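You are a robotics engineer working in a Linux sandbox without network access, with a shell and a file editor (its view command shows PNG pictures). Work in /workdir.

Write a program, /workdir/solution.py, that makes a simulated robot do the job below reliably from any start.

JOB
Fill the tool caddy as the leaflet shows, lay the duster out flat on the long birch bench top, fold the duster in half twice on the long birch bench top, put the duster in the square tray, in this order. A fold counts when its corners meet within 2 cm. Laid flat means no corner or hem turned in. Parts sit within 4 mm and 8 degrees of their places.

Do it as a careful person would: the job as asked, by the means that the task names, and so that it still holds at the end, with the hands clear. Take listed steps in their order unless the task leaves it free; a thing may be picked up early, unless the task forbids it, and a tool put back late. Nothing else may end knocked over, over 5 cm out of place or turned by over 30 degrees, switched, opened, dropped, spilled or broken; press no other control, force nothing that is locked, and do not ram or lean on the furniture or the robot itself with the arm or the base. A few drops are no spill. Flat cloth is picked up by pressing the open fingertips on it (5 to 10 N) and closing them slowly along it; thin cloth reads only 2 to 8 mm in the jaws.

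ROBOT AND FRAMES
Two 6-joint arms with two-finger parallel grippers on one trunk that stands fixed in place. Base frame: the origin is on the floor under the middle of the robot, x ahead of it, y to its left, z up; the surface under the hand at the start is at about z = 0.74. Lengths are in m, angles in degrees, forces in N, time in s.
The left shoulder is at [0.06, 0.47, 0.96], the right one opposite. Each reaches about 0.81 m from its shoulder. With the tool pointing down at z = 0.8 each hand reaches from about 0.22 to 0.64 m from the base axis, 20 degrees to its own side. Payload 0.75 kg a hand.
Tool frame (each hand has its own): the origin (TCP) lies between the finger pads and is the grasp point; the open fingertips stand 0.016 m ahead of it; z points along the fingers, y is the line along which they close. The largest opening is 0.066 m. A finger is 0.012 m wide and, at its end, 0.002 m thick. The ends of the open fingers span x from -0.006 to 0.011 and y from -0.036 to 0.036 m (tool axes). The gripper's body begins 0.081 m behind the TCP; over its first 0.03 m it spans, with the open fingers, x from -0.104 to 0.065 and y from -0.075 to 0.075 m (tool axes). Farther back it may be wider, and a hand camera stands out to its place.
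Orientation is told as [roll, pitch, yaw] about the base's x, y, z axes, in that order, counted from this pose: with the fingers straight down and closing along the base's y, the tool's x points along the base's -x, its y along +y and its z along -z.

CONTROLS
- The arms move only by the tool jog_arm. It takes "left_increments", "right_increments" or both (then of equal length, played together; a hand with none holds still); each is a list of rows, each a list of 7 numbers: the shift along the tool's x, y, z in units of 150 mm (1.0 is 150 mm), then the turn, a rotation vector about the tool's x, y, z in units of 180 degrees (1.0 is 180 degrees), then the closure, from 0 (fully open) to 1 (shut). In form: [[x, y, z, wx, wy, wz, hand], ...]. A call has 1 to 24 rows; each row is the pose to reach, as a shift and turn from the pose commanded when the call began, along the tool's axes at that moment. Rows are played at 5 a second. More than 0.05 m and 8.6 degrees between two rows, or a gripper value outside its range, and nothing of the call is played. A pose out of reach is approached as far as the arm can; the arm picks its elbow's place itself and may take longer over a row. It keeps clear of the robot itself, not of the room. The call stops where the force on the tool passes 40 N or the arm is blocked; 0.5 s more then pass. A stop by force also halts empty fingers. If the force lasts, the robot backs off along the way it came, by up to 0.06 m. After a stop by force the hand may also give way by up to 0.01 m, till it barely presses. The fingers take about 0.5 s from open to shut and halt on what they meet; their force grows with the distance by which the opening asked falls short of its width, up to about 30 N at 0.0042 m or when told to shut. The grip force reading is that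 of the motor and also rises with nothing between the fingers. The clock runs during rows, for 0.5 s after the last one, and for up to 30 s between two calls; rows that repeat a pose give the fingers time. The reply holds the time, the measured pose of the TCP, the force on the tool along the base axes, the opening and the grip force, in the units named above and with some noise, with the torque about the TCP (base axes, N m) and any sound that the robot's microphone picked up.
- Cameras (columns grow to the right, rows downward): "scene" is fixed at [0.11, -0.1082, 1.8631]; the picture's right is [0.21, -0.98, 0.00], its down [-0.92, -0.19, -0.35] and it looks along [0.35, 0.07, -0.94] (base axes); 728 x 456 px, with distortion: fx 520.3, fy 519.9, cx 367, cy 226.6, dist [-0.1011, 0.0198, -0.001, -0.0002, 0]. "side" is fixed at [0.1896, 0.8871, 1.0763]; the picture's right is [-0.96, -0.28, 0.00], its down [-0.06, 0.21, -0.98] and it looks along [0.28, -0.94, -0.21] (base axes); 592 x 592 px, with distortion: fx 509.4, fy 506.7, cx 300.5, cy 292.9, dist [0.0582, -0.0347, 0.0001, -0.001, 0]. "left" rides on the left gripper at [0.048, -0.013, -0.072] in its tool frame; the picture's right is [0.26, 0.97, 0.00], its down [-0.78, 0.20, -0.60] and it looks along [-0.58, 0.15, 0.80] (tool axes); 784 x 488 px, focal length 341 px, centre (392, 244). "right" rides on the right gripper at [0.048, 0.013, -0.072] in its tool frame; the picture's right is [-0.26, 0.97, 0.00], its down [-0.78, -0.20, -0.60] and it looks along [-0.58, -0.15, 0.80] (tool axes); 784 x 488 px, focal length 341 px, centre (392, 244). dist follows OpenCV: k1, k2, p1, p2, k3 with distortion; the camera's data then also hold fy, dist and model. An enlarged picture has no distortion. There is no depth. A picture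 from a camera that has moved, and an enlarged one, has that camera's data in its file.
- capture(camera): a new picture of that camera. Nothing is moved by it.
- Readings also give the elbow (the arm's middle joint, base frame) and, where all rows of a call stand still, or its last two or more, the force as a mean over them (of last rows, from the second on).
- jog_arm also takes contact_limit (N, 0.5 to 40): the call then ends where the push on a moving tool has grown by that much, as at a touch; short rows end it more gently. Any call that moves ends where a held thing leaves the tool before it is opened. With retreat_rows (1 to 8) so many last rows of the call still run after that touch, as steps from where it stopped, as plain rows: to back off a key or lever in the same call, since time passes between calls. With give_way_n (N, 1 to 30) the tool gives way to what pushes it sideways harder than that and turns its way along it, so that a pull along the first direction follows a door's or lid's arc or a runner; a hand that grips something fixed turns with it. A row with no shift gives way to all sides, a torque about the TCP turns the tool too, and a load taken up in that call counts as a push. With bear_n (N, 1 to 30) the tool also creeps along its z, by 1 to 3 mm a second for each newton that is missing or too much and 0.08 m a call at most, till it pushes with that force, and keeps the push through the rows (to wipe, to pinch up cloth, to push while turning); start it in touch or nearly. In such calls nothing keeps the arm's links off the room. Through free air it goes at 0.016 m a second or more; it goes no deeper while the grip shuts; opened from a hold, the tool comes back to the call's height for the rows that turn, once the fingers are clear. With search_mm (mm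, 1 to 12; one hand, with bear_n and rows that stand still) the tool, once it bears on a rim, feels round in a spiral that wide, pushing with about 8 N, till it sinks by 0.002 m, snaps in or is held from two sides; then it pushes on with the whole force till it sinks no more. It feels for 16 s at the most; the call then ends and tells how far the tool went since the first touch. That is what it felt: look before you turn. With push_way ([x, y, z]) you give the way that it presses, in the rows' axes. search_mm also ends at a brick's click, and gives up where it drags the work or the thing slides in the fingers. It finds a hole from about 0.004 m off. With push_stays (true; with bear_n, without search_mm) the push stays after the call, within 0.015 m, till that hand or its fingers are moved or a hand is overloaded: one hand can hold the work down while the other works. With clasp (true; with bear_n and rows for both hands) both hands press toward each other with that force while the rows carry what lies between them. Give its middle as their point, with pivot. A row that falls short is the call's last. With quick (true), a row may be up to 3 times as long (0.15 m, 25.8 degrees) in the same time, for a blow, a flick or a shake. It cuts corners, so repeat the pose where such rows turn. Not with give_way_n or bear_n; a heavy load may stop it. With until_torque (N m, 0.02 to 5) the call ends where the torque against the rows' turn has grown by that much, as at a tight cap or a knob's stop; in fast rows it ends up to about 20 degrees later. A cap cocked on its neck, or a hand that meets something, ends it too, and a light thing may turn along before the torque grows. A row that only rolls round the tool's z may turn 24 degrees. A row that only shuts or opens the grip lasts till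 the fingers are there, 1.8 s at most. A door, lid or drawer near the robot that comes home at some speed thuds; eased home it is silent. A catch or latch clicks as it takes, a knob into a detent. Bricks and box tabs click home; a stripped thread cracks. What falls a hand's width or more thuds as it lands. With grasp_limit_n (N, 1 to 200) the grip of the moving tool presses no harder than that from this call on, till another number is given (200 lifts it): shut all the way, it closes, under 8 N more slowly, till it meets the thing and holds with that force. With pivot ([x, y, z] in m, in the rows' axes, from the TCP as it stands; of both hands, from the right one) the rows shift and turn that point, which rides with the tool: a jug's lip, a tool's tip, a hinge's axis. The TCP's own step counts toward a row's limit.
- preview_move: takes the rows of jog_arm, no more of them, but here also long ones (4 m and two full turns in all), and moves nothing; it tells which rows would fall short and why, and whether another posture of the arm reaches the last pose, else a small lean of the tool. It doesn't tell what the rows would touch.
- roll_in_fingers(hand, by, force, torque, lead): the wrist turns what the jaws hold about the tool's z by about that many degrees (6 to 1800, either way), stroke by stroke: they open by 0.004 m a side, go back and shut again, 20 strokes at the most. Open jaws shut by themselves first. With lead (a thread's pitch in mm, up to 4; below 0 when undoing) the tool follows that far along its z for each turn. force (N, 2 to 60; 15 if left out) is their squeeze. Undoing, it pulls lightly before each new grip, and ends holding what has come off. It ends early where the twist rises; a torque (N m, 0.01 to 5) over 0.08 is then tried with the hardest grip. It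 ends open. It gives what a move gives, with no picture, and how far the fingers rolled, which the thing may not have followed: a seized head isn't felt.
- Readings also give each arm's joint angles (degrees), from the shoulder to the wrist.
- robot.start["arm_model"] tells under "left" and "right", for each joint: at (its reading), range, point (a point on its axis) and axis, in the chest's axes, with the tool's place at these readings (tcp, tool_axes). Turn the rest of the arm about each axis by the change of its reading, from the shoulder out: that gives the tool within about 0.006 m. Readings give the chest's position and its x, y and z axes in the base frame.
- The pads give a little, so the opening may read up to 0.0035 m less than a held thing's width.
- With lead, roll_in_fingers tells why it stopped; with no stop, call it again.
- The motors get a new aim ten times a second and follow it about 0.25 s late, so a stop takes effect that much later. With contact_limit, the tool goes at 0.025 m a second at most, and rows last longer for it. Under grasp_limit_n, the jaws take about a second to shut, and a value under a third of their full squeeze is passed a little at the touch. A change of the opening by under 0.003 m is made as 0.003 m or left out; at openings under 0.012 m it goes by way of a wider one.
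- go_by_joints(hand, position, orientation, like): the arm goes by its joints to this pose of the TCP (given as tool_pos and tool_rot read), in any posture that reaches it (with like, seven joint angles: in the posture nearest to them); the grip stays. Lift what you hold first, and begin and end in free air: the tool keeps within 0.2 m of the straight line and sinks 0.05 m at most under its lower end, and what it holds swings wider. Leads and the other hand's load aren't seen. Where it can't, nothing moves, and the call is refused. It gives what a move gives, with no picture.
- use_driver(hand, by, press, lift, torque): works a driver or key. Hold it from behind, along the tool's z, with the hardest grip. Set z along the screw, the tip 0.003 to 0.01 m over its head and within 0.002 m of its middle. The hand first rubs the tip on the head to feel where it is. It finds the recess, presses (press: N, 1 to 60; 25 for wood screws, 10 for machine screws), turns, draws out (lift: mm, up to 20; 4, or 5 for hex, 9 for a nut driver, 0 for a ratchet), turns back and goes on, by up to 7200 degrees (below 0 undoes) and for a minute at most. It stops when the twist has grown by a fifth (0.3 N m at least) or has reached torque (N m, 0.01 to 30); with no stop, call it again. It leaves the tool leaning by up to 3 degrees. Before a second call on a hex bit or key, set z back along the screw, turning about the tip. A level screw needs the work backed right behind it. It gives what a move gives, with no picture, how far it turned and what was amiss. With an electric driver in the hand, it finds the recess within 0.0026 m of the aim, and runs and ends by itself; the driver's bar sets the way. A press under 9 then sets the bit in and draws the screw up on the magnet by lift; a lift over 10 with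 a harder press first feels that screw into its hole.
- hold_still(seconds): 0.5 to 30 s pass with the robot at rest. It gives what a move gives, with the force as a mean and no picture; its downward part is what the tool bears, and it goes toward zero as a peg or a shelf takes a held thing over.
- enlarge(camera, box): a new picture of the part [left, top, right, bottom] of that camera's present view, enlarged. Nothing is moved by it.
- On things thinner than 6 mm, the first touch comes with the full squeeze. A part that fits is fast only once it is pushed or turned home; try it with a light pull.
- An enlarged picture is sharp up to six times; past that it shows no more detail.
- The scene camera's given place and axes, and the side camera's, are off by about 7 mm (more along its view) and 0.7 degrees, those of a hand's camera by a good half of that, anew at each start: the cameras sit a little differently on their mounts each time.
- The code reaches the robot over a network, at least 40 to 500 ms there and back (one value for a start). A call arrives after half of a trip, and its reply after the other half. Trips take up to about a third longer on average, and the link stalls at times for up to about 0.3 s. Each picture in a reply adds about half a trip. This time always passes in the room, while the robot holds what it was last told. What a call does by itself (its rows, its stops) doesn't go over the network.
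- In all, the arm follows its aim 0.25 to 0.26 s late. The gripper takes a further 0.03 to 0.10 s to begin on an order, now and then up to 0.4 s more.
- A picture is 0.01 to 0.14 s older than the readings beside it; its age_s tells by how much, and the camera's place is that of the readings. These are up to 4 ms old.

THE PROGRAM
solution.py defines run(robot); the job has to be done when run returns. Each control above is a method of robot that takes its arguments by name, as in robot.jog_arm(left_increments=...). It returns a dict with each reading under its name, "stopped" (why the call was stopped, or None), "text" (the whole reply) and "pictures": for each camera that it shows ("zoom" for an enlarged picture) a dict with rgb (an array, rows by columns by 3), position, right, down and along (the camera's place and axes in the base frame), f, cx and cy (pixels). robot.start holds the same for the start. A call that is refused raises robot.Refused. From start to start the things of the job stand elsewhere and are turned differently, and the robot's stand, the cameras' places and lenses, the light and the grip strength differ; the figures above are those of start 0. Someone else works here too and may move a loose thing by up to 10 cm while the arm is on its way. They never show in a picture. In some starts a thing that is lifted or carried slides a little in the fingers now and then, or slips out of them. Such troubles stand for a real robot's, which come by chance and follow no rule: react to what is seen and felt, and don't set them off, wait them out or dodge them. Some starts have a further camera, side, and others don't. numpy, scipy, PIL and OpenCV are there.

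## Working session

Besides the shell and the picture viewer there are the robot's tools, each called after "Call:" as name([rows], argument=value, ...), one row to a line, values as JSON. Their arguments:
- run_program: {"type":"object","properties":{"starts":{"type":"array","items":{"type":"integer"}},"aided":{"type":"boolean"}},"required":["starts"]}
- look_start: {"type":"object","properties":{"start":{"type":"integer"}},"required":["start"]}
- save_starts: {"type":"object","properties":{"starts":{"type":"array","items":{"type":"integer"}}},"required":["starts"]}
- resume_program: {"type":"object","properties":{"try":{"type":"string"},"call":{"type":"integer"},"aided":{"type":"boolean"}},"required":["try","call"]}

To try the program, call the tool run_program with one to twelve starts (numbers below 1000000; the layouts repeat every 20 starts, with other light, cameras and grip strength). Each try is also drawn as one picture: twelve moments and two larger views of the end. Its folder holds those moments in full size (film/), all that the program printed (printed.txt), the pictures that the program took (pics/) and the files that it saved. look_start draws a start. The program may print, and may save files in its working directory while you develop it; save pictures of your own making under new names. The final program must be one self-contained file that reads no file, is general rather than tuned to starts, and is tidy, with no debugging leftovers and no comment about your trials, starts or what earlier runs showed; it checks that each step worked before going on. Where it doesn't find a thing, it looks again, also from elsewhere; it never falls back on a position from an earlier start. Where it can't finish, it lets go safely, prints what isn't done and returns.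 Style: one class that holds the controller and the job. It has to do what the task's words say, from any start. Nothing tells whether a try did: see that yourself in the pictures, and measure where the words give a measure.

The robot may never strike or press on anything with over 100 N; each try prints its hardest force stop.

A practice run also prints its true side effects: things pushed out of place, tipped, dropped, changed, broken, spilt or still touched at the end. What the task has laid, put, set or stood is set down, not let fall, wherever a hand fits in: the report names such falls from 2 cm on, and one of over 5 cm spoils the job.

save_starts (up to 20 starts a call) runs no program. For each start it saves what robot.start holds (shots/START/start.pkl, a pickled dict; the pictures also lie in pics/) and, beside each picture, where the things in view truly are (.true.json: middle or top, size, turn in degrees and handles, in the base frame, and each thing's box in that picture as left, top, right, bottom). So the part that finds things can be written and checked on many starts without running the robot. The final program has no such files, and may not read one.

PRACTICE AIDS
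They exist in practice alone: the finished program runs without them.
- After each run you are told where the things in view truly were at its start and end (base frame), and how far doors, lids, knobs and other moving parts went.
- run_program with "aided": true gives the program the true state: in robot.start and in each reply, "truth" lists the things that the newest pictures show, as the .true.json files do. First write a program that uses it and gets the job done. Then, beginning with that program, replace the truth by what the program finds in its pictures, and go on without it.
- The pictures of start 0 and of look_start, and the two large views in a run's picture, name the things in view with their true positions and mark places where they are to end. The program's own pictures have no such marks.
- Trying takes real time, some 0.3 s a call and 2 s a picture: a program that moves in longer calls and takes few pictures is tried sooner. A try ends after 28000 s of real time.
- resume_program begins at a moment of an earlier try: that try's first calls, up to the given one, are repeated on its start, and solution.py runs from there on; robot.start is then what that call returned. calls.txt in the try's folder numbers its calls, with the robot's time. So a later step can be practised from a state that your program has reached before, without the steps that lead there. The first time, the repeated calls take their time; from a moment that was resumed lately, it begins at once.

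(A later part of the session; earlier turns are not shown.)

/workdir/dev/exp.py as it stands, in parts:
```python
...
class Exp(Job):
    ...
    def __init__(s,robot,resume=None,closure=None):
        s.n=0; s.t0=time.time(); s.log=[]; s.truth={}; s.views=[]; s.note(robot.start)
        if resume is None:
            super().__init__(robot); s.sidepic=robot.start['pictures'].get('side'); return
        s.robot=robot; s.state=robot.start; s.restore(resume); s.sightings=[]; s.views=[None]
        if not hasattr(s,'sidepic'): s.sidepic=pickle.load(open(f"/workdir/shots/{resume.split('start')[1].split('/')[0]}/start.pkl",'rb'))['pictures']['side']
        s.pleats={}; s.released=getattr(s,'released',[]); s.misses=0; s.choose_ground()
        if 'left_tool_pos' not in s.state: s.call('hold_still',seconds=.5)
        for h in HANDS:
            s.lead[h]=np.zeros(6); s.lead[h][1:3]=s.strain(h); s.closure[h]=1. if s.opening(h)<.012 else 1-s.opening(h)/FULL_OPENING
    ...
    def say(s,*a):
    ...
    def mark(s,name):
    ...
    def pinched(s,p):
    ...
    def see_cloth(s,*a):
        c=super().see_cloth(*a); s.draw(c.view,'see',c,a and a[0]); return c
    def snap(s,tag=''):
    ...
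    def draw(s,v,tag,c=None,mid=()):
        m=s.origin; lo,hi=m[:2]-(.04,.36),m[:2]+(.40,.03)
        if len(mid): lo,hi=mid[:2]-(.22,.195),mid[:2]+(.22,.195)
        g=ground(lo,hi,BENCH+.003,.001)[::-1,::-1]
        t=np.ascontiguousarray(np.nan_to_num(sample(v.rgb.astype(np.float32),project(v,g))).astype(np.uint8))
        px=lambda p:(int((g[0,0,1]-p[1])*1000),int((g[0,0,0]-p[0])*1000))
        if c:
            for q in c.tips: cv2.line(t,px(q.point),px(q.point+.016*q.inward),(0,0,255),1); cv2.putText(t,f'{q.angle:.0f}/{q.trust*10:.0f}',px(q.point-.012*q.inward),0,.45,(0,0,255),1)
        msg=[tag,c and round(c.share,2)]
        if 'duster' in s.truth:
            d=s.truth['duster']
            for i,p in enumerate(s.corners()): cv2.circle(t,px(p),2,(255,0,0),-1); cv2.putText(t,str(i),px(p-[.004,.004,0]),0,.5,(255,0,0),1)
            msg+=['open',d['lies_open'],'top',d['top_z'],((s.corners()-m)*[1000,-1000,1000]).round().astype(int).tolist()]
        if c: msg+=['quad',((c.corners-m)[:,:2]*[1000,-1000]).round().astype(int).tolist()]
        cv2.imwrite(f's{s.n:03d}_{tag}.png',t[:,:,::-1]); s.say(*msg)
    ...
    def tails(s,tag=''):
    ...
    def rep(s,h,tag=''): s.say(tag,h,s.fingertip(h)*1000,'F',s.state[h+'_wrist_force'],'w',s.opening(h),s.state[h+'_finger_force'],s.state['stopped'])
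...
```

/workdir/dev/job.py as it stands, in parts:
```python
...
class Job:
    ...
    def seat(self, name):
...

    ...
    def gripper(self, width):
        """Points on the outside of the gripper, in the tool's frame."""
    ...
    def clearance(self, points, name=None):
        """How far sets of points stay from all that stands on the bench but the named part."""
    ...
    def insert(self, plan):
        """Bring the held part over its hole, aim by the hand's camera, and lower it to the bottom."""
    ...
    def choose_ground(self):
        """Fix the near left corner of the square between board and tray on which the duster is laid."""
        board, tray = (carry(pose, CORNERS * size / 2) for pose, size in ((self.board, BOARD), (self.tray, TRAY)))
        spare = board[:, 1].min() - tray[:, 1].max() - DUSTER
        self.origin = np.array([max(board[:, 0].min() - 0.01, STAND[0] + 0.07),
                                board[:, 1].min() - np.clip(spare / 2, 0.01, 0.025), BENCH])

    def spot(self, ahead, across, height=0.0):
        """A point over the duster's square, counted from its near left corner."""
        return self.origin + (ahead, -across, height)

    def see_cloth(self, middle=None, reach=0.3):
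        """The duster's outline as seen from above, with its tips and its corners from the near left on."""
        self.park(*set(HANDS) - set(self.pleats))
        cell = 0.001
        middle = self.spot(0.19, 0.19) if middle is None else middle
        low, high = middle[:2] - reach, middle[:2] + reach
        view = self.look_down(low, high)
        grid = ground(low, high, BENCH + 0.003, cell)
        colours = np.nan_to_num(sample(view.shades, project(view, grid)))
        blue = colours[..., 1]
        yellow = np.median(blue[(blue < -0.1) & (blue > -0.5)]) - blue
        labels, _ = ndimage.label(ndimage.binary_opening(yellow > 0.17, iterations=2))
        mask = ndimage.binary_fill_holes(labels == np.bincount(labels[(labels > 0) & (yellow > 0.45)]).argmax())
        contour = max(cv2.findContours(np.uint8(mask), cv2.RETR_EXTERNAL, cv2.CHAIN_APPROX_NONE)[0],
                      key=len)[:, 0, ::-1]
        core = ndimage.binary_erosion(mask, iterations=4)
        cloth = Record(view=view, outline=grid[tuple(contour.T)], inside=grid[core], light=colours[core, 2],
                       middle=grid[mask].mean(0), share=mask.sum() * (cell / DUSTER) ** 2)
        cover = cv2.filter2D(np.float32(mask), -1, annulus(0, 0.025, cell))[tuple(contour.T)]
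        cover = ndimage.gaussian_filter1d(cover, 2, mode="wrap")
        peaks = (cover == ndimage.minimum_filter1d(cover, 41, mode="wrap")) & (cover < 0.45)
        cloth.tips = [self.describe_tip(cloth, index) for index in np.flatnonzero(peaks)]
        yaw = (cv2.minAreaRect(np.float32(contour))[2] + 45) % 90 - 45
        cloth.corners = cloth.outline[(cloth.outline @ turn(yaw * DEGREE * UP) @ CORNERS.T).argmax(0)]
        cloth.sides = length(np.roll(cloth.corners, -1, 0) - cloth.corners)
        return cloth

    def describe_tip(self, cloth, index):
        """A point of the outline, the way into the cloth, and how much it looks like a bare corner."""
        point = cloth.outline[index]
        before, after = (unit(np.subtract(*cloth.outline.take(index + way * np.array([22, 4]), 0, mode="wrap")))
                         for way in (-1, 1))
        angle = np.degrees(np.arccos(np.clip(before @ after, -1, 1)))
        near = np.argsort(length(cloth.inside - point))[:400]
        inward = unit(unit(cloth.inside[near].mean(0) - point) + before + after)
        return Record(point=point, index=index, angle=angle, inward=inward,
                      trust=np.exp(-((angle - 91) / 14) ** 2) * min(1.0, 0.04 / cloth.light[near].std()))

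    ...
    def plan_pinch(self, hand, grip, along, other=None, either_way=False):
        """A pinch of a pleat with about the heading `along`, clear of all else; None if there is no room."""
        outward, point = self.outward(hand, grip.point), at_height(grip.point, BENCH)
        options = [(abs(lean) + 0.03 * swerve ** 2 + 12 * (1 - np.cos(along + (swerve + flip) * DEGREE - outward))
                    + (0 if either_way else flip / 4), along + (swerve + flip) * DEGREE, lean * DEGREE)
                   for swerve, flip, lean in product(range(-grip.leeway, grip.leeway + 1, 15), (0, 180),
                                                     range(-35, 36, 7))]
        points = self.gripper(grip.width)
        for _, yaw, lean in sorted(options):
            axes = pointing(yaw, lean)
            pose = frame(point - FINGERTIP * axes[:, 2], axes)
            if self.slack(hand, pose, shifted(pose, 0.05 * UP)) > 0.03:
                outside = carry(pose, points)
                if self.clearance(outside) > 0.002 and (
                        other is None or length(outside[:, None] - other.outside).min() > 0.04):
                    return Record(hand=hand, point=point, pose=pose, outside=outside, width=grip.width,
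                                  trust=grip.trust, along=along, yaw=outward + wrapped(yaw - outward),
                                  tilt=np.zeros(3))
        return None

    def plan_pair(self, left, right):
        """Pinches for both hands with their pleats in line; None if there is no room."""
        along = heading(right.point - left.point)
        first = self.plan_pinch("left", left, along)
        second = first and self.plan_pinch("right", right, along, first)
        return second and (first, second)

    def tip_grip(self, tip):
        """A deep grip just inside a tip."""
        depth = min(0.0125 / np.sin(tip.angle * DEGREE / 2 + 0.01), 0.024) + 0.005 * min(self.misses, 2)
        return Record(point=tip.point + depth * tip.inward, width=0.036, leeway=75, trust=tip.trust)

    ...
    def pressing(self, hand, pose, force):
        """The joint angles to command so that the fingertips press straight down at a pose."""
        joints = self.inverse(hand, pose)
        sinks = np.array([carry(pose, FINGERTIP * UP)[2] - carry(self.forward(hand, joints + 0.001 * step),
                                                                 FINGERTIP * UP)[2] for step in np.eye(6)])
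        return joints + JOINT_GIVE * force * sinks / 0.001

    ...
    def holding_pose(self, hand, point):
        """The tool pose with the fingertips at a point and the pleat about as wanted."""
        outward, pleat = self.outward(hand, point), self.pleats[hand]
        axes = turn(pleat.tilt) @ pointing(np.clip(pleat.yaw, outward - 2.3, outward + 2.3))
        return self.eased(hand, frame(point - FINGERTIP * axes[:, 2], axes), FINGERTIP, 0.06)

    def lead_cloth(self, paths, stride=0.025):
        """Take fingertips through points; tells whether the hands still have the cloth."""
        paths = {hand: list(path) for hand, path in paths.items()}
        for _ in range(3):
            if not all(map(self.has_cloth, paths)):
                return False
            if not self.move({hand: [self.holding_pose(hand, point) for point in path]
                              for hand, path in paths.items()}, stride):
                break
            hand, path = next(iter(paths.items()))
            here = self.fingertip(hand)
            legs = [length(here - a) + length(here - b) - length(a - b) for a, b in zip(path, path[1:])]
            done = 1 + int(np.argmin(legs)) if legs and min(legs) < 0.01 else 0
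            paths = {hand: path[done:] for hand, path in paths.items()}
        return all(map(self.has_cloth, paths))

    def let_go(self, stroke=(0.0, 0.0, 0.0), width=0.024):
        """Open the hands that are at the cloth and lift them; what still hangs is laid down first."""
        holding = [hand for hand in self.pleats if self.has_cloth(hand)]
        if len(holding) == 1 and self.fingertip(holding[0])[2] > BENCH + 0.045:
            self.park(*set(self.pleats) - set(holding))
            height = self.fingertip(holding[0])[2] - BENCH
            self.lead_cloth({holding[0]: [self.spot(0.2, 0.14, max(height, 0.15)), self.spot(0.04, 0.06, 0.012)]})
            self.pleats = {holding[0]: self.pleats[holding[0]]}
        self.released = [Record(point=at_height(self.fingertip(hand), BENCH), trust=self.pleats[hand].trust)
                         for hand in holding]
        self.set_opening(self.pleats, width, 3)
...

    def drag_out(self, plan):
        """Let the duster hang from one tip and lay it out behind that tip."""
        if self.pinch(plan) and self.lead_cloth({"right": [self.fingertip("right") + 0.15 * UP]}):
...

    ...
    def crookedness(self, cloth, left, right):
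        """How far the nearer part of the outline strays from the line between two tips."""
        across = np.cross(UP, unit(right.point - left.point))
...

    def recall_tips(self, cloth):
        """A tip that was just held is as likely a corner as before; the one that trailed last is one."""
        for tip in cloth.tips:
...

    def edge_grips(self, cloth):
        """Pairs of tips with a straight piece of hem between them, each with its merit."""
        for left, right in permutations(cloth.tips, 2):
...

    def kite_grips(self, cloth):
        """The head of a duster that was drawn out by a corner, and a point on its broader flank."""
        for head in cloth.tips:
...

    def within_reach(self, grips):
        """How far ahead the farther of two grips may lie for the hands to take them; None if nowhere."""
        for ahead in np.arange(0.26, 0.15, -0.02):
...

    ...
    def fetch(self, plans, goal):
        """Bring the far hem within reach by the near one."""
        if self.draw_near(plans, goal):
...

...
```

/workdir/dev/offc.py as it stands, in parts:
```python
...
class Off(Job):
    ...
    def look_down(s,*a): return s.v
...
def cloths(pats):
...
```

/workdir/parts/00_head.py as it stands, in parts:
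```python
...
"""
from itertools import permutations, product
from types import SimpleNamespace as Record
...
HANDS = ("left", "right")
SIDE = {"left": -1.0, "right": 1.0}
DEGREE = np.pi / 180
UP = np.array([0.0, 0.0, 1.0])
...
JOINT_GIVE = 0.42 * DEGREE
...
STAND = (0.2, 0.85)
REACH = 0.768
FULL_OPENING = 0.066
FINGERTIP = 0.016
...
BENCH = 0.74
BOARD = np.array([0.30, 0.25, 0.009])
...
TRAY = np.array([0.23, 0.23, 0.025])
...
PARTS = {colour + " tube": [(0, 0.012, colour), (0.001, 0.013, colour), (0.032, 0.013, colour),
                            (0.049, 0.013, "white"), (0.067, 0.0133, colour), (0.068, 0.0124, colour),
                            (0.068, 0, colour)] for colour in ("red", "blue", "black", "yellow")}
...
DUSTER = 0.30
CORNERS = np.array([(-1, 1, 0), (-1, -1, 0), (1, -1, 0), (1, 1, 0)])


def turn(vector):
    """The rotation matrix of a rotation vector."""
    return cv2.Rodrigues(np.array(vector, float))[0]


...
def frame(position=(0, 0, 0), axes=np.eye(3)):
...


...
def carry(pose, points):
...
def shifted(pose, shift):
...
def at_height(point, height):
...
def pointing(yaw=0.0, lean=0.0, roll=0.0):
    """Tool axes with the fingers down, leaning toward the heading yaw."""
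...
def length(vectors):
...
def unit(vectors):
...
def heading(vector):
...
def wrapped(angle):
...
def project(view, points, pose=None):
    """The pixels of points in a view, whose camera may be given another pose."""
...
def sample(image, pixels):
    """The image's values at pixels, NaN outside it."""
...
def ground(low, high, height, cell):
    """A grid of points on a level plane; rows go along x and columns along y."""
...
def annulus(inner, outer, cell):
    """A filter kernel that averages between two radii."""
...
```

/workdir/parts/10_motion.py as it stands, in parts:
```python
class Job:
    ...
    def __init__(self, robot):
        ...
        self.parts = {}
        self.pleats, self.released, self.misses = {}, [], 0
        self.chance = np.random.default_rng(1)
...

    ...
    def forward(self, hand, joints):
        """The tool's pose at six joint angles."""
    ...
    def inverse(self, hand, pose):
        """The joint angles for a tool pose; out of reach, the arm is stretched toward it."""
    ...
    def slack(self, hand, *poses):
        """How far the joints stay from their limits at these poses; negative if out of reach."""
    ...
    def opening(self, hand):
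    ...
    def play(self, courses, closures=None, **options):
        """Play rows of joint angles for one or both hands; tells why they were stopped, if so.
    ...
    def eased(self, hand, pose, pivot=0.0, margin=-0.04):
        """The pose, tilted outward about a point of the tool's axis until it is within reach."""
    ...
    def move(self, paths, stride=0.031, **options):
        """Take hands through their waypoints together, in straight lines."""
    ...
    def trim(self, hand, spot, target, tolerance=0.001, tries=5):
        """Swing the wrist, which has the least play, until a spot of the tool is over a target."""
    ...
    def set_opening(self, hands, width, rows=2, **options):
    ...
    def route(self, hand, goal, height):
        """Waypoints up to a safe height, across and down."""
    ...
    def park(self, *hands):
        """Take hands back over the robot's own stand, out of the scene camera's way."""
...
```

```bash
cd /workdir && cat > parts/50_cloth_moves.py <<'EOF'

    # ---- Seeing and handling cloth ----

    def choose_ground(self):
        """Fix the near left corner of the square between board and tray on which the duster is laid."""
        board, tray = (carry(pose, CORNERS * size / 2) for pose, size in ((self.board, BOARD), (self.tray, TRAY)))
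        spare = board[:, 1].min() - tray[:, 1].max() - DUSTER
        self.origin = np.array([max(board[:, 0].min() - 0.01, STAND[0] + 0.09),
                                board[:, 1].min() - np.clip(spare / 2, 0.01, 0.025), BENCH])

    def spot(self, ahead, across, height=0.0):
        """A point over the duster's square, counted from its near left corner."""
        return self.origin + (ahead, -across, height)

    def see_cloth(self, middle=None, reach=0.3):
        """The duster's outline as seen from above, with its tips and its corners from the near left on."""
        self.park(*set(HANDS) - set(self.pleats))
        cell = 0.001
        middle = self.spot(0.19, 0.19) if middle is None else middle
        low, high = middle[:2] - reach, middle[:2] + reach
        view = self.look_down(low, high)
        grid = ground(low, high, BENCH + 0.003, cell)
        colours = np.nan_to_num(sample(view.shades, project(view, grid)))
        blue = colours[..., 1]
        yellow = np.median(blue[(blue < -0.1) & (blue > -0.5)]) - blue
        labels, _ = ndimage.label(ndimage.binary_opening(yellow > 0.17, iterations=2))
        mask = ndimage.binary_fill_holes(labels == np.bincount(labels[(labels > 0) & (yellow > 0.45)]).argmax())
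        contour = max(cv2.findContours(np.uint8(mask), cv2.RETR_EXTERNAL, cv2.CHAIN_APPROX_NONE)[0],
                      key=len)[:, 0, ::-1]
        core = ndimage.binary_erosion(mask, iterations=4)
        cloth = Record(view=view, outline=grid[tuple(contour.T)], inside=grid[core], light=colours[core, 2],
                       middle=grid[mask].mean(0), share=mask.sum() * (cell / DUSTER) ** 2,
                       yaw=((cv2.minAreaRect(np.float32(contour))[2] + 45) % 90 - 45) * DEGREE)
        cover = cv2.filter2D(np.float32(mask), -1, annulus(0, 0.025, cell))[tuple(contour.T)]
        cover = ndimage.gaussian_filter1d(cover, 2, mode="wrap")
        peaks = (cover == ndimage.minimum_filter1d(cover, 41, mode="wrap")) & (cover < 0.45)
        cloth.tips = [self.describe_tip(cloth, index) for index in np.flatnonzero(peaks)]
        self.find_corners(cloth)
        return cloth

    def describe_tip(self, cloth, index):
        """A point of the outline, the way into the cloth, and how much it looks like a bare corner."""
        point = cloth.outline[index]
        ways = [[unit(np.subtract(*cloth.outline.take(index + way * np.array(arc), 0, mode="wrap")))
                 for way in (-1, 1)] for arc in ((22, 4), (75, 25))]
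        angle, broad = (np.degrees(np.arccos(np.clip(before @ after, -1, 1))) for before, after in ways)
        near = np.argsort(length(cloth.inside - point))[:400]
        square = max(np.exp(-((angle - 91) / 14) ** 2), 0.7 * np.exp(-((broad - 91) / 14) ** 2))
        return Record(point=point, index=index, angle=angle,
                      inward=unit(unit(cloth.inside[near].mean(0) - point) + sum(ways[0])),
                      trust=square * min(1.0, 0.04 / cloth.light[near].std()))

    def find_corners(self, cloth):
        """Where the duster's sides would meet, and how far its outline falls short of these corners."""
        axes = turn(cloth.yaw * UP)
        corners = []
        for signs in CORNERS:
            points = cloth.outline @ axes * signs
            near = length(points - points[points.sum(1).argmax()]) < 0.05
            corners.append(at_height(axes @ (points[near].max(0) * signs), BENCH))
        cloth.corners = np.array(corners)
        cloth.gaps = length((cloth.outline - cloth.corners[:, None])[..., :2]).min(1)
        cloth.sides = length(np.roll(cloth.corners, -1, 0) - cloth.corners)

    def fingertip(self, hand):
        return carry(self.pose(hand), FINGERTIP * UP)

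    def outward(self, hand, point):
        return heading(point - self.links[hand].shoulder)

    def plan_pinch(self, hand, grip, along, other=None, either_way=False):
        """A pinch of a pleat with about the heading `along`, clear of all else; None if there is no room."""
        outward, point = self.outward(hand, grip.point), at_height(grip.point, BENCH)
        options = [(abs(lean) + 0.03 * swerve ** 2 + 12 * (1 - np.cos(along + (swerve + flip) * DEGREE - outward))
                    + (0 if either_way else flip / 4), along + (swerve + flip) * DEGREE, lean * DEGREE)
                   for swerve, flip, lean in product(range(-grip.leeway, grip.leeway + 1, 15), (0, 180),
                                                     range(-35, 36, 7))]
        points = self.gripper(grip.width)
        for _, yaw, lean in sorted(options):
            axes = pointing(yaw, lean)
            axes = turn(np.cross(UP, axes[:, 1]) * (axes[:, 1] @ grip.dip)) @ axes
            pose = frame(point - FINGERTIP * axes[:, 2], axes)
            if self.slack(hand, pose, shifted(pose, 0.05 * UP)) > 0.03:
                outside = carry(pose, points)
                if self.clearance(outside) > 0.002 and (
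                        other is None or length(outside[:, None] - other.outside).min() > 0.04):
                    return Record(hand=hand, point=point, pose=pose, outside=outside, width=grip.width,
                                  trust=grip.trust, along=along, yaw=outward + wrapped(yaw - outward),
                                  tilt=np.zeros(3))
        return None

    def plan_pair(self, left, right):
        """Pinches for both hands with their pleats in line; None if there is no room."""
        along = heading(right.point - left.point)
        first = self.plan_pinch("left", left, along)
        second = first and self.plan_pinch("right", right, along, first)
        return second and (first, second)

    def tip_grip(self, tip):
        """A deep grip just inside a tip."""
        depth = min(0.0125 / np.sin(tip.angle * DEGREE / 2 + 0.01), 0.024) + 0.005 * min(self.misses, 2)
        return Grip(tip.point + depth * tip.inward, 0.036, 75, tip.trust)

    def hem_grip(self, cloth, corner, toward, trust=0.0):
        """A shallow grip of the hem that runs from a corner toward a point."""
        along = unit(at_height(toward - corner, 0))
        inward = unit(np.cross(UP, along) * (np.cross(UP, along) @ (cloth.middle - corner)))
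        point = cloth.outline[length(cloth.outline - corner - 0.016 * along + 0.006 * inward).argmin()]
        return Grip(point + (0.004 + 0.004 * min(self.misses, 2)) * inward, 0.028, 30, trust, -2 * DEGREE * inward)

    def pressing(self, hand, pose, force):
        """The joint angles to command so that the fingertips press straight down at a pose."""
        joints = self.inverse(hand, pose)
        sinks = np.array([carry(pose, FINGERTIP * UP)[2] - carry(self.forward(hand, joints + 0.001 * step),
                                                                 FINGERTIP * UP)[2] for step in np.eye(6)])
        return joints + JOINT_GIVE * force * sinks / 0.001

    def pinch(self, *plans):
        """Take the cloth with one or both hands, trying twice; tells whether all took it."""
        self.pleats, self.smoothed = {plan.hand: plan for plan in plans}, []
        for plan in plans:
            self.closure[plan.hand] = 1 - plan.width / FULL_OPENING
        self.move({plan.hand: self.route(plan.hand, shifted(plan.pose, 0.05 * UP), 0.87) for plan in plans})
        self.gather(plans)
        if empty := [plan for plan in plans if not self.has_cloth(plan.hand)]:
            self.move({plan.hand: shifted(plan.pose, 0.035 * UP) for plan in empty}, stride=0.015)
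            self.set_opening([plan.hand for plan in empty], empty[0].width + 0.006)
            self.gather(empty)
        taken = all(map(self.has_cloth, self.pleats))
        self.misses = 0 if taken else self.misses + 1
        return taken

    def gather(self, plans, force=4):
        """Press the open fingertips on the cloth and close them along it."""
        self.move({plan.hand: shifted(plan.pose, 0.012 * UP) for plan in plans}, stride=0.015)
        lows, courses, closings = {}, {}, {}
        for plan in plans:
            hand = plan.hand
            self.trim(hand, FINGERTIP * UP, plan.point, 0.0015, 2)
            lows[hand] = shifted(self.pose(hand), UP * (BENCH - self.fingertip(hand)[2]))
            touch, press = self.inverse(hand, lows[hand]), self.pressing(hand, lows[hand], force)
            courses[hand] = [*np.linspace(self.joints(hand), touch, 3)[1:], *np.linspace(touch, press, 4),
                             *[press] * 12]
            closings[hand] = np.r_[[self.closure[hand]] * 8, np.linspace(self.closure[hand], 1, 9), 1]
        if self.play(courses, closings, grasp_limit_n=200):
            self.play({hand: course[-3:] for hand, course in courses.items()})
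        self.move({hand: shifted(low, 0.006 * UP) for hand, low in lows.items()}, stride=0.005)
        for plan in plans:
            self.pinched(plan)

    def smooth(self, pin, outward):
        """Pin the cloth with one fingertip while the other one strokes it outward; tells if there was room."""
        hands = sorted(HANDS, key=lambda hand: length(pin - self.links[hand].shoulder))
        plans = (self.plan_pinch(hand, Grip(pin + outward * width / 2, width, leeway, 0.0, -2.5 * DEGREE * outward),
                                 heading(outward) + np.pi / 2, either_way=True)
                 for leeway, width, hand in product((15, 45), (0.066, 0.054), hands))
        plan = next(filter(None, plans), None)
        if not plan:
            return False
        hand, widths = plan.hand, np.linspace(0.004, plan.width, 10)
        outward = plan.pose[:3, 1] * np.sign(plan.pose[:3, 1] @ outward)
        start = shifted(plan.pose, -at_height(outward, 0) * (plan.width - widths[0]) / 2)
        self.closure[hand] = 1 - widths[0] / FULL_OPENING
        self.move({hand: self.route(hand, shifted(start, 0.05 * UP), 0.85) + [shifted(start, 0.015 * UP)]})
        rows = [self.pressing(hand, shifted(start, outward * (width - widths[0]) / 2), 2) for width in widths]
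        self.play({hand: [*np.linspace(self.joints(hand), rows[0], 6)[1:], *rows, rows[-1]]},
                  {hand: 1 - np.r_[[widths[0]] * 6, widths] / FULL_OPENING})
        self.move({hand: self.eased(hand, shifted(self.pose(hand), 0.05 * UP))}, stride=0.015)
        return True

    def has_cloth(self, hand):
        return 0.0005 < self.opening(hand) < 0.016

    def holding_pose(self, hand, point):
        """The tool pose with the fingertips at a point and the pleat about as wanted."""
        outward, pleat = self.outward(hand, point), self.pleats[hand]
        axes = turn(pleat.tilt) @ pointing(np.clip(pleat.yaw, outward - 2.3, outward + 2.3))
        return self.eased(hand, frame(point - FINGERTIP * axes[:, 2], axes), FINGERTIP, 0.06)

    def lead_cloth(self, paths, stride=0.025):
        """Take fingertips through points; tells whether the hands still have the cloth."""
        paths = {hand: list(path) for hand, path in paths.items()}
        for _ in range(3):
            if not all(map(self.has_cloth, paths)):
                return False
            if not self.move({hand: [self.holding_pose(hand, point) for point in path]
                              for hand, path in paths.items()}, stride):
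                break
            hand, path = next(iter(paths.items()))
            here = self.fingertip(hand)
            legs = [length(here - a) + length(here - b) - length(a - b) for a, b in zip(path, path[1:])]
            done = 1 + int(np.argmin(legs)) if legs and min(legs) < 0.01 else 0
            paths = {hand: path[done:] for hand, path in paths.items()}
        return all(map(self.has_cloth, paths))

    def let_go(self):
        """Open the hands that are at the cloth and lift them; what still hangs is laid down first."""
        holding = [hand for hand in self.pleats if self.has_cloth(hand)]
        if len(holding) == 1 and self.fingertip(holding[0])[2] > BENCH + 0.045:
            self.park(*set(self.pleats) - set(holding))
            height = self.fingertip(holding[0])[2] - BENCH
            self.lead_cloth({holding[0]: [self.spot(0.2, 0.14, max(height, 0.15)), self.spot(0.04, 0.06, 0.012)]})
            self.pleats = {holding[0]: self.pleats[holding[0]]}
        if not self.misses:
            self.released = [Record(point=at_height(self.fingertip(hand), BENCH), trust=self.pleats[hand].trust)
                             for hand in holding]
        self.set_opening(self.pleats, 0.024, 3)
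        self.move({hand: [self.eased(hand, shifted(self.pose(hand), height * UP)) for height in (0.012, 0.07)]
                   for hand in self.pleats})
        self.pleats = {}

    def drag_out(self, plan):
        """Let the duster hang from one tip and lay it out behind that tip."""
        if self.pinch(plan) and self.lead_cloth({"right": [self.fingertip("right") + 0.15 * UP]}):
            plan.yaw = wrapped(plan.yaw - plan.along - 50 * DEGREE) + 15 * DEGREE
            self.lead_cloth({"right": [self.spot(*point) for point in (
                (0.24, 0.28, 0.44), (0.42, 0.35, 0.44), (0.42, 0.33, 0.39),
                (0.3, 0.235, 0.3), (0.07, 0.075, 0.06), (0.02, 0.04, 0.012))]}, 0.031)
        self.let_go()

    def lead_pair(self, path, span, skew=0.0):
        """Take the hands, `span` apart and the right one `skew` ahead, through points (ahead, height)."""
        return self.lead_cloth({hand: [self.spot(ahead + SIDE[hand] * skew / 2, (DUSTER + SIDE[hand] * span) / 2,
                                                 height) for ahead, height in path] for hand in HANDS})

    def hoist(self, left, right):
        """Lift the pinched duster clear of the bench and draw it taut; tells how far apart the hands are."""
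        apart = self.fingertip("right") - self.fingertip("left")
        span = min(length(apart) - 0.01, 0.265)
        middle = (self.fingertip("right") + self.fingertip("left")) / 2
        swing = wrapped(-np.pi / 2 - heading(apart))
        steps = 1 + int(abs(swing) / 0.5)
        for step in range(steps + 1):
            centre = middle + step / steps * (self.spot(0.12, DUSTER / 2) - middle)
            centre[2] = BENCH + 0.14 + 0.2 * step / steps
            half = span / 2 * turn(swing * step / steps * UP) @ unit(at_height(apart, 0))
            for plan in (left, right):
                plan.yaw += swing / steps * (step > 0)
            self.lead_cloth({hand: [centre + SIDE[hand] * half] for hand in HANDS}, 0.031)
        for span in np.linspace(min(span + 0.012, 0.265), 0.266, 2 + int((0.255 - span) / 0.014)):
            self.lead_pair([(0.12, 0.34)], span)
            apart = length(self.fingertip("left") - self.fingertip("right"))
            if span - apart > 0.007:
                return apart
        return span

    def hem_lengths(self, cloth):
        """How much of the duster lies beyond the left and the right grip, going by its far corners."""
        return np.array([DUSTER - length((corner - self.fingertip(hand)) @ turn(cloth.yaw * UP)[:, :1])
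                         for hand, corner in zip(HANDS, cloth.corners[:1:-1])])

    def spread(self, left, right):
        """Hold the duster taut by two points and lay it down, square, by drawing it toward the robot."""
        if self.pinch(left, right):
            span = self.hoist(left, right)
            shoulder = self.links["left"].shoulder - self.origin
            far = min(0.36, self.board[0, 3] + 0.235 - self.origin[0],
                      shoulder[0] + np.sqrt(REACH ** 2 - (shoulder[1] + (DUSTER - span) / 2) ** 2))
            path, skew, end = [], 0.0, 0.02
            for _ in range(2):
                path += [(far - 0.06, 0.345), (far, 0.31), (far - 0.05, 0.255), (0.22, 0.195), (0.07, 0.05),
                         (0.04, 0.01)]
                if not self.lead_pair(path, span, skew):
                    break
                cloth = self.see_cloth()
                hems = self.hem_lengths(cloth)
                self.say('hems', hems * 1000, round(cloth.yaw / DEGREE), round(span, 3))
                if cloth.sides[2] < 0.26 or cloth.sides[2] > 0.31 or hems.max() > 0.075:
                    break
                end = np.clip(hems.mean(), 0.02, 0.04)
                if path[0][1] < 0.3 or abs(hems[1] - hems[0]) < 0.012:
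                    break
                path, skew = [(0.1, 0.2)], hems[1] - hems[0]
            self.lead_pair([(end, 0.01)], span, skew)
        self.let_go()

    def draw_near(self, span, goal, skew=0.0):
        """Lift the held hem until the far one has slid to `goal` ahead; gives the duster as it is seen then."""
        height = np.clip((0.26 - goal) / 0.7, 0.03, 0.14)
        for _ in range(4):
            if not self.lead_pair([(-0.01, height)], span, skew):
                return None
            cloth = self.see_cloth()
            spare = cloth.corners[3, 0] - self.origin[0] - goal
            if spare < 0.008:
                break
            height = min(height + 1.2 * spare, 0.19)
        return cloth

    def take_near_hem(self, plans):
        """Pinch the near corners and hold them square; tells how far apart they are, or None."""
        if not self.pinch(*plans):
            return None
        apart = plans[1].point - plans[0].point
        for plan in plans:
            plan.yaw += wrapped(-np.pi / 2 - heading(apart))
        return min(length(apart), 0.268)
EOF
cat > parts/60_flatten.py <<'EOF'

    # ---- Laying the duster flat ----

    def crookedness(self, cloth, left, right):
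        """How far the nearer part of the outline strays from the line between two tips."""
        across = np.cross(UP, unit(right.point - left.point))
        offsets = np.roll((cloth.outline - left.point) @ across, -left.index)
        arcs = np.split(offsets, [(right.index - left.index) % len(offsets)])
        return min(np.abs(arc).max() for arc in arcs)

    def recall_tips(self, cloth):
        """A tip that was just held is as likely a corner as before; the one that trailed last is one."""
        for tip in cloth.tips:
            away = min((length(tip.point - grip.point) for grip in self.released), default=1.0)
            tip.fresh = away > 0.06
        for grip in self.released:
            near = [tip for tip in cloth.tips if length(tip.point - grip.point) < 0.06]
            if near:
                tip = min(near, key=lambda tip: tip.angle)
                tip.trust = max(grip.trust * (1.0 if tip.angle < 105 else 0.5), tip.trust * (cloth.share > 0.8))
        if self.released and cloth.tips:
            first, last = self.released[0].point, self.released[-1].point
            along = unit(last - first)
            tail = max(cloth.tips, key=lambda tip: length(tip.point - first - along * (along @ (tip.point - first))))
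            tail.trust = max(tail.trust, 0.75 * np.exp(-(max(0.0, tail.angle - 100) / 20) ** 2))

    def edge_grips(self, cloth):
        """Pairs of tips with a straight piece of hem between them, each with its merit."""
        for left, right in permutations(cloth.tips, 2):
            span = length(left.point - right.point)
            if 0.17 < span < 0.32 and (left.fresh or right.fresh):
                crooked = self.crookedness(cloth, left, right)
                merit = (0.4 + 1.1 * left.trust + 0.9 * right.trust + 8 * min(0.0, span - 0.27)
                         + 0.7 * (left.fresh and right.fresh and span > 0.255)
                         - min(max(0.0, crooked - 0.012) / 0.03, 1.0))
                yield Record(merit=merit, grips=[self.hem_grip(cloth, tip.point, other.point, tip.trust)
                                                 for tip, other in ((left, right), (right, left))])

    def kite_grips(self, cloth):
        """The head of a duster that was drawn out by a corner, and a point on its broader flank."""
        for head in cloth.tips:
            rays = cloth.outline - head.point
            tail = rays[length(rays).argmax()]
            if length(tail) > 0.335 and head.angle < 100 and len(self.released) == 1:
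                flanks = np.flatnonzero(np.abs(length(rays) - 0.27) < 0.005)
                widths = rays[flanks] @ np.cross(UP, unit(tail))
                flank = self.describe_tip(cloth, flanks[np.abs(widths).argmax()])
                head.trust, flank.trust = max(head.trust, min(0.9, (length(tail) - 0.33) / 0.07)), 0.0
                yield Record(merit=0.3 + 1.3 * head.trust + 12 * min(widths.max(), -widths.min(), 0.035),
                             grips=[self.tip_grip(head), self.tip_grip(flank)])

    def near_grips(self, cloth):
        trusts = [max((tip.trust for tip in cloth.tips if length(tip.point - corner) < 0.03), default=0.0)
                  for corner in cloth.corners]
        return [self.hem_grip(cloth, cloth.corners[own], cloth.corners[1 - own], trusts[own]) for own in (0, 1)]

    def within_reach(self, grips):
        """How far ahead the farther of two grips may lie for the hands to take them; None if nowhere."""
        for ahead in np.arange(0.26, 0.15, -0.02):
            bounds = self.spot(-0.05, DUSTER), self.spot(ahead, 0.01)
            if self.plan_pair(*(grip._replace(point=np.clip(grip.point, *bounds)) for grip in grips)):
                return ahead
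        return None

    def fetch(self, plans, goal):
        """Bring the far hem within reach by the near one."""
        span = self.take_near_hem(plans)
        if span and self.draw_near(span, goal):
            self.lead_pair([(max(0.01, 0.22 - goal), 0.015)], span)
        self.let_go()

    def open_further(self, cloth, daring):
        """Choose the most promising way to lay the duster out anew, and do it."""
        self.recall_tips(cloth)
        ways = [Record(merit=tip.trust + 2 * length(tip.point - cloth.middle) - tip.angle / 200 + 0.4 * tip.fresh
                       - 2 * max(0.0, cloth.share - 0.55), grips=[self.tip_grip(tip)], along=heading(tip.inward))
                for tip in cloth.tips]
        if cloth.share > 0.35:
            ways += [*self.kite_grips(cloth), *self.edge_grips(cloth)]
        near = cloth.share > 0.5 and self.plan_pair(*self.near_grips(cloth))
        if near:
            ways.append(Record(merit=2.5 * cloth.share - 1.2, grips=self.near_grips(cloth)))
        for way in ways:
            way.merit += daring * self.chance.normal()
            way.tried = False
        while ways:
            way = ways.pop(np.argmax([way.merit for way in ways]))
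            if len(way.grips) == 1:
                if plan := self.plan_pinch("right", way.grips[0], way.along, either_way=True):
                    self.say('DRAG', round(way.merit, 1), round(plan.trust, 1))
                    return self.drag_out(plan)
            elif way.tried:
                if goal := self.within_reach(way.grips):
                    self.say('FETCH', round(way.merit, 1), round(goal, 2))
                    return self.fetch(near, goal - 0.01)
            elif plans := self.plan_pair(*way.grips):
                self.say('SPREAD', round(way.merit, 1), *[round(plan.trust, 1) for plan in plans])
                return self.spread(*plans)
            elif near:
                ways.append(Record(merit=way.merit - 0.3, grips=way.grips, tried=True))

    def stroke_out(self, cloth):
        """Smooth the next corner or hem that may be turned in; tells whether there was one."""
        strokes = []
        for own, other in ((1, 2), (0, 3), (2, 1), (3, 0), (1, 0), (0, 1), (2, 3), (3, 2)):
            side = cloth.corners[own] - cloth.corners[other]
            if length(side) < 0.279:
                outward, inward = unit(side), unit(cloth.middle - cloth.corners[own])
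                pin = cloth.corners[own] - 0.045 * outward + 0.018 * unit(inward - outward * (outward @ inward))
                strokes.append(((own, other), pin, outward))
        for own, (corner, gap) in enumerate(zip(cloth.corners, cloth.gaps)):
            if gap > 0.008:
                outward = turn(cloth.yaw * UP) @ unit(CORNERS[own])
                strokes.append(((own, own), corner - min(2 * gap + 0.015, 0.06) * outward, outward))
        for name, pin, outward in strokes:
            if name not in self.smoothed:
                self.smoothed.append(name)
                if self.smooth(pin, outward):
                    self.say('SMOOTH', *name)
                    return True
        return False

    def is_flat(self, cloth, leeway=0.0):
        return (cloth.share > 0.92 - 3 * leeway and cloth.sides.min() > 0.275 - leeway
                and cloth.gaps.max() < 0.011 + leeway)

    def flatten(self):
        """Lay the duster out and smooth it until it is flat; gives it as it is seen then."""
        best, stale = 0.0, 0
        for lays in range(24):
            cloth = self.see_cloth()
            self.mark(f'it{lays}')
            while (cloth.share > 0.75 and cloth.sides.min() > 0.22 and cloth.sides.max() < 0.31
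                   and self.stroke_out(cloth)):
                cloth = self.see_cloth()
            if self.is_flat(cloth, 0.001 * max(0, lays - 8)):
                return cloth
            best, stale = max(best, cloth.share), (stale + 1) * (cloth.share < best + 0.02)
            self.open_further(cloth, min(0.05 + 0.05 * stale, 0.4))
        raise RuntimeError("the duster did not come out flat")
EOF
cat > parts/70_fold.py <<'EOF'

    # ---- Folding the duster and putting it away ----

    def fold_away(self, cloth):
        """Take the near corners, draw the far half within reach, and lay them on the far corners."""
        plans = self.plan_pair(*self.near_grips(cloth))
        goal = self.within_reach([self.hem_grip(cloth, *cloth.corners[pair]) for pair in ([3, 2], [2, 3])])
        span = plans and self.take_near_hem(plans)
        if span and self.lead_cloth({plan.hand: [plan.point + (-0.012, 0, 0.012)] for plan in plans}):
            hems = self.hem_lengths(self.see_cloth())
            self.say('hems', hems * 1000)
            cloth = self.draw_near(span, min(goal or 0.16, 0.19), hems[1] - hems[0])
            if cloth:
                far_right, far_left = cloth.corners[2:]
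                along = unit(far_right - far_left)
                onward = np.cross(UP, along)
                self.lead_cloth({hand: [(far_left + far_right) / 2 + SIDE[hand] * span / 2 * along
                                        - (hem + short) * onward + height * UP
                                        for short, height in ((0.14, 0.11), (0.095, 0.1), (0.04, 0.062),
                                                              (0.002, 0.02), (-0.004, 0.009))]
                                 for hand, hem in zip(HANDS, hems)}, 0.015)
                self.tails('fold1')
        self.let_go()

    def fold_across(self, cloth):
        """Take the middle of the strip's left end and lay it on the right end."""
        start, end = cloth.corners[[0, 3]].mean(0), cloth.corners[1:3].mean(0)
        onward = unit(end - start)
        grip = Grip(start + 0.006 * onward, 0.03, 15, 0.0, -2 * DEGREE * onward)
        plan = self.plan_pinch("right", grip, heading(onward) + np.pi / 2, either_way=True)
        if not plan:
            return
        if self.pinch(plan):
            for short, height, tilt in ((0.27, 0.05, 0), (0.21, 0.095, 0), (0.15, 0.11, 10), (0.09, 0.085, 20),
                                        (0.045, 0.05, 30), (0.02, 0.014, 30)):
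                plan.tilt = tilt * DEGREE * np.cross(UP, onward)
                self.lead_cloth({"right": [end - short * onward + height * UP]}, 0.015)
                self.side('fold2')
            self.rep('right')
        self.let_go()

    def put_away(self, cloth):
        """Take the folded duster by its open end and draw it into the tray."""
        start, end = cloth.corners[[0, 3]].mean(0), cloth.corners[1:3].mean(0)
        onward = unit(end - start)
        plan = self.plan_pinch("right", Grip(end - 0.016 * onward, 0.04, 15), heading(onward) + np.pi / 2, either_way=True)
        if not plan:
            return
        if self.pinch(plan):
            way = turn(((heading(self.tray[:, 0]) + np.pi / 4) % (np.pi / 2) - np.pi / 4) * UP) @ [0, -1, 0]
            self.lead_cloth({"right": [plan.point - 0.04 * onward + 0.07 * UP, plan.point - 0.05 * onward + 0.17 * UP]}, 0.02)
            self.side('carry')
            plan.yaw += wrapped(heading(way) - heading(onward))
            self.lead_cloth({"right": [at_height(self.tray[:3, 3] + ahead * way, BENCH + height) for ahead, height in (
                (-0.1, 0.17), (-0.07, 0.125), (0.0, 0.08), (0.045, 0.02))]}, 0.02)
            self.side('tray')
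        self.let_go()
EOF
python - <<'EOF'
p='/workdir/parts/00_head.py'; s=open(p).read()
s=s.replace("from itertools import","from collections import namedtuple\nfrom itertools import")
s=s.replace("""(1, -1, 0), (1, 1, 0)])
""","""(1, -1, 0), (1, 1, 0)])

# A place to pinch cloth: the opening, the degrees that the pleat may be off, how sure it is to be a
# corner, and the slope by which the fingertip on that side is to stand lower than the other.
Grip = namedtuple("Grip", "point width leeway trust dip", defaults=(0.0, (0.0, 0.0, 0.0)))
""")
open(p,'w').write(s)
p='/workdir/parts/10_motion.py'; s=open(p).read()
s=s.replace("self.pleats, self.released, self.misses = {}, [], 0","self.pleats, self.released, self.smoothed, self.misses = {}, [], [], 0")
open(p,'w').write(s)
p='/workdir/dev/exp.py'; s=open(p).read()
s=s.replace("s.pleats={}; s.released=","s.smoothed=[]; s.pleats={}; s.released=")
s=s.replace("""        if c: msg+=['quad',((c.corners-m)[:,:2]*[1000,-1000]).round().astype(int).tolist()]""","""        if c: msg+=['quad',((c.corners-m)[:,:2]*[1000,-1000]).round().astype(int).tolist(),'sides',(c.sides*1000).round().astype(int),'gaps',(c.gaps*1000).round().astype(int)]""")
s=s.replace("s.draw(c.view,'see',c,a and a[0])","s.draw(c.view,'held' if s.pleats else 'see',c,a and a[0])")
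open(p,'w').write(s)
EOF
python build.py && cat > t4.py <<'EOF'
import sys; sys.path.insert(0,'/workdir/dev')
from offc import *
for s,c in cloths(sys.argv[1:]):
    if c.share>.85: print(c.tag,round(c.share,2),c.open,(c.sides*1000).round(),(c.gaps*1000).round(),s.is_flat(c))
s.parts={n:s.seat(n) for n in PARTS}
for o in (np.array([1.,0,0]),np.array([0,-1.,0])):
    p=s.plan_pinch('right',Grip(s.spot(.1,.2),.06,15,0,-2.5*DEGREE*o),heading(o)+np.pi/2,either_way=True)
    print([carry(p.pose,[0,y,FINGERTIP])-p.point for y in (-.03,.03)])
EOF
python t4.py '029_*' 024_start13 022_start13
```

```text
1534 lines
029.0.131 0.88 0.89 [300. 269. 296. 267.] [ 5.  6.  2. 12.] False
029.0.141 0.87 0.89 [301. 268. 297. 262.] [ 6.  8.  2. 12.] False
029.0.157 0.85 0.88 [294. 268. 298. 252.] [ 4.  6.  2. 12.] False
029.0.174 0.86 0.88 [299. 268. 297. 260.] [ 5.  6.  2. 12.] False
029.13.93 0.91 0.93 [298. 287. 297. 274.] [ 7. 19.  3. 15.] False
029.13.100 0.85 0.8 [299. 263. 299. 242.] [ 3. 16.  4. 20.] False
029.13.129 0.86 0.88 [291. 264. 297. 267.] [ 6.  5. 26.  6.] False
029.13.139 0.86 0.87 [298. 262. 300. 265.] [ 4.  3. 27.  8.] False
029.14.99 0.92 0.94 [296. 289. 277. 293.] [15.  2. 11.  9.] False
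029.14.130 0.86 0.89 [297. 279. 291. 260.] [ 6.  8.  6. 17.] False
029.14.145 0.88 0.9 [293. 277. 295. 270.] [ 8.  3.  8. 17.] False
029.14.162 0.89 0.91 [297. 281. 295. 274.] [ 1.  4.  8. 16.] False
029.14.177 0.87 0.89 [290. 279. 295. 268.] [13.  3.  8. 17.] False
029.19.152 0.89 0.92 [291. 294. 283. 283.] [ 6. 11.  5. 22.] False
024.13.129 0.92 0.94 [298. 295. 297. 250.] [5. 4. 3. 6.] False
024.13.153 0.96 0.97 [298. 294. 300. 285.] [ 7.  4.  4. 12.] False
022.13.128 0.92 0.94 [297. 295. 297. 250.] [5. 4. 3. 6.] False
[array([0., 0., 0.]), array([-0.,  0., -0.])]
[array([ 0., -0.,  0.]), array([ 0.,  0., -0.])]
```

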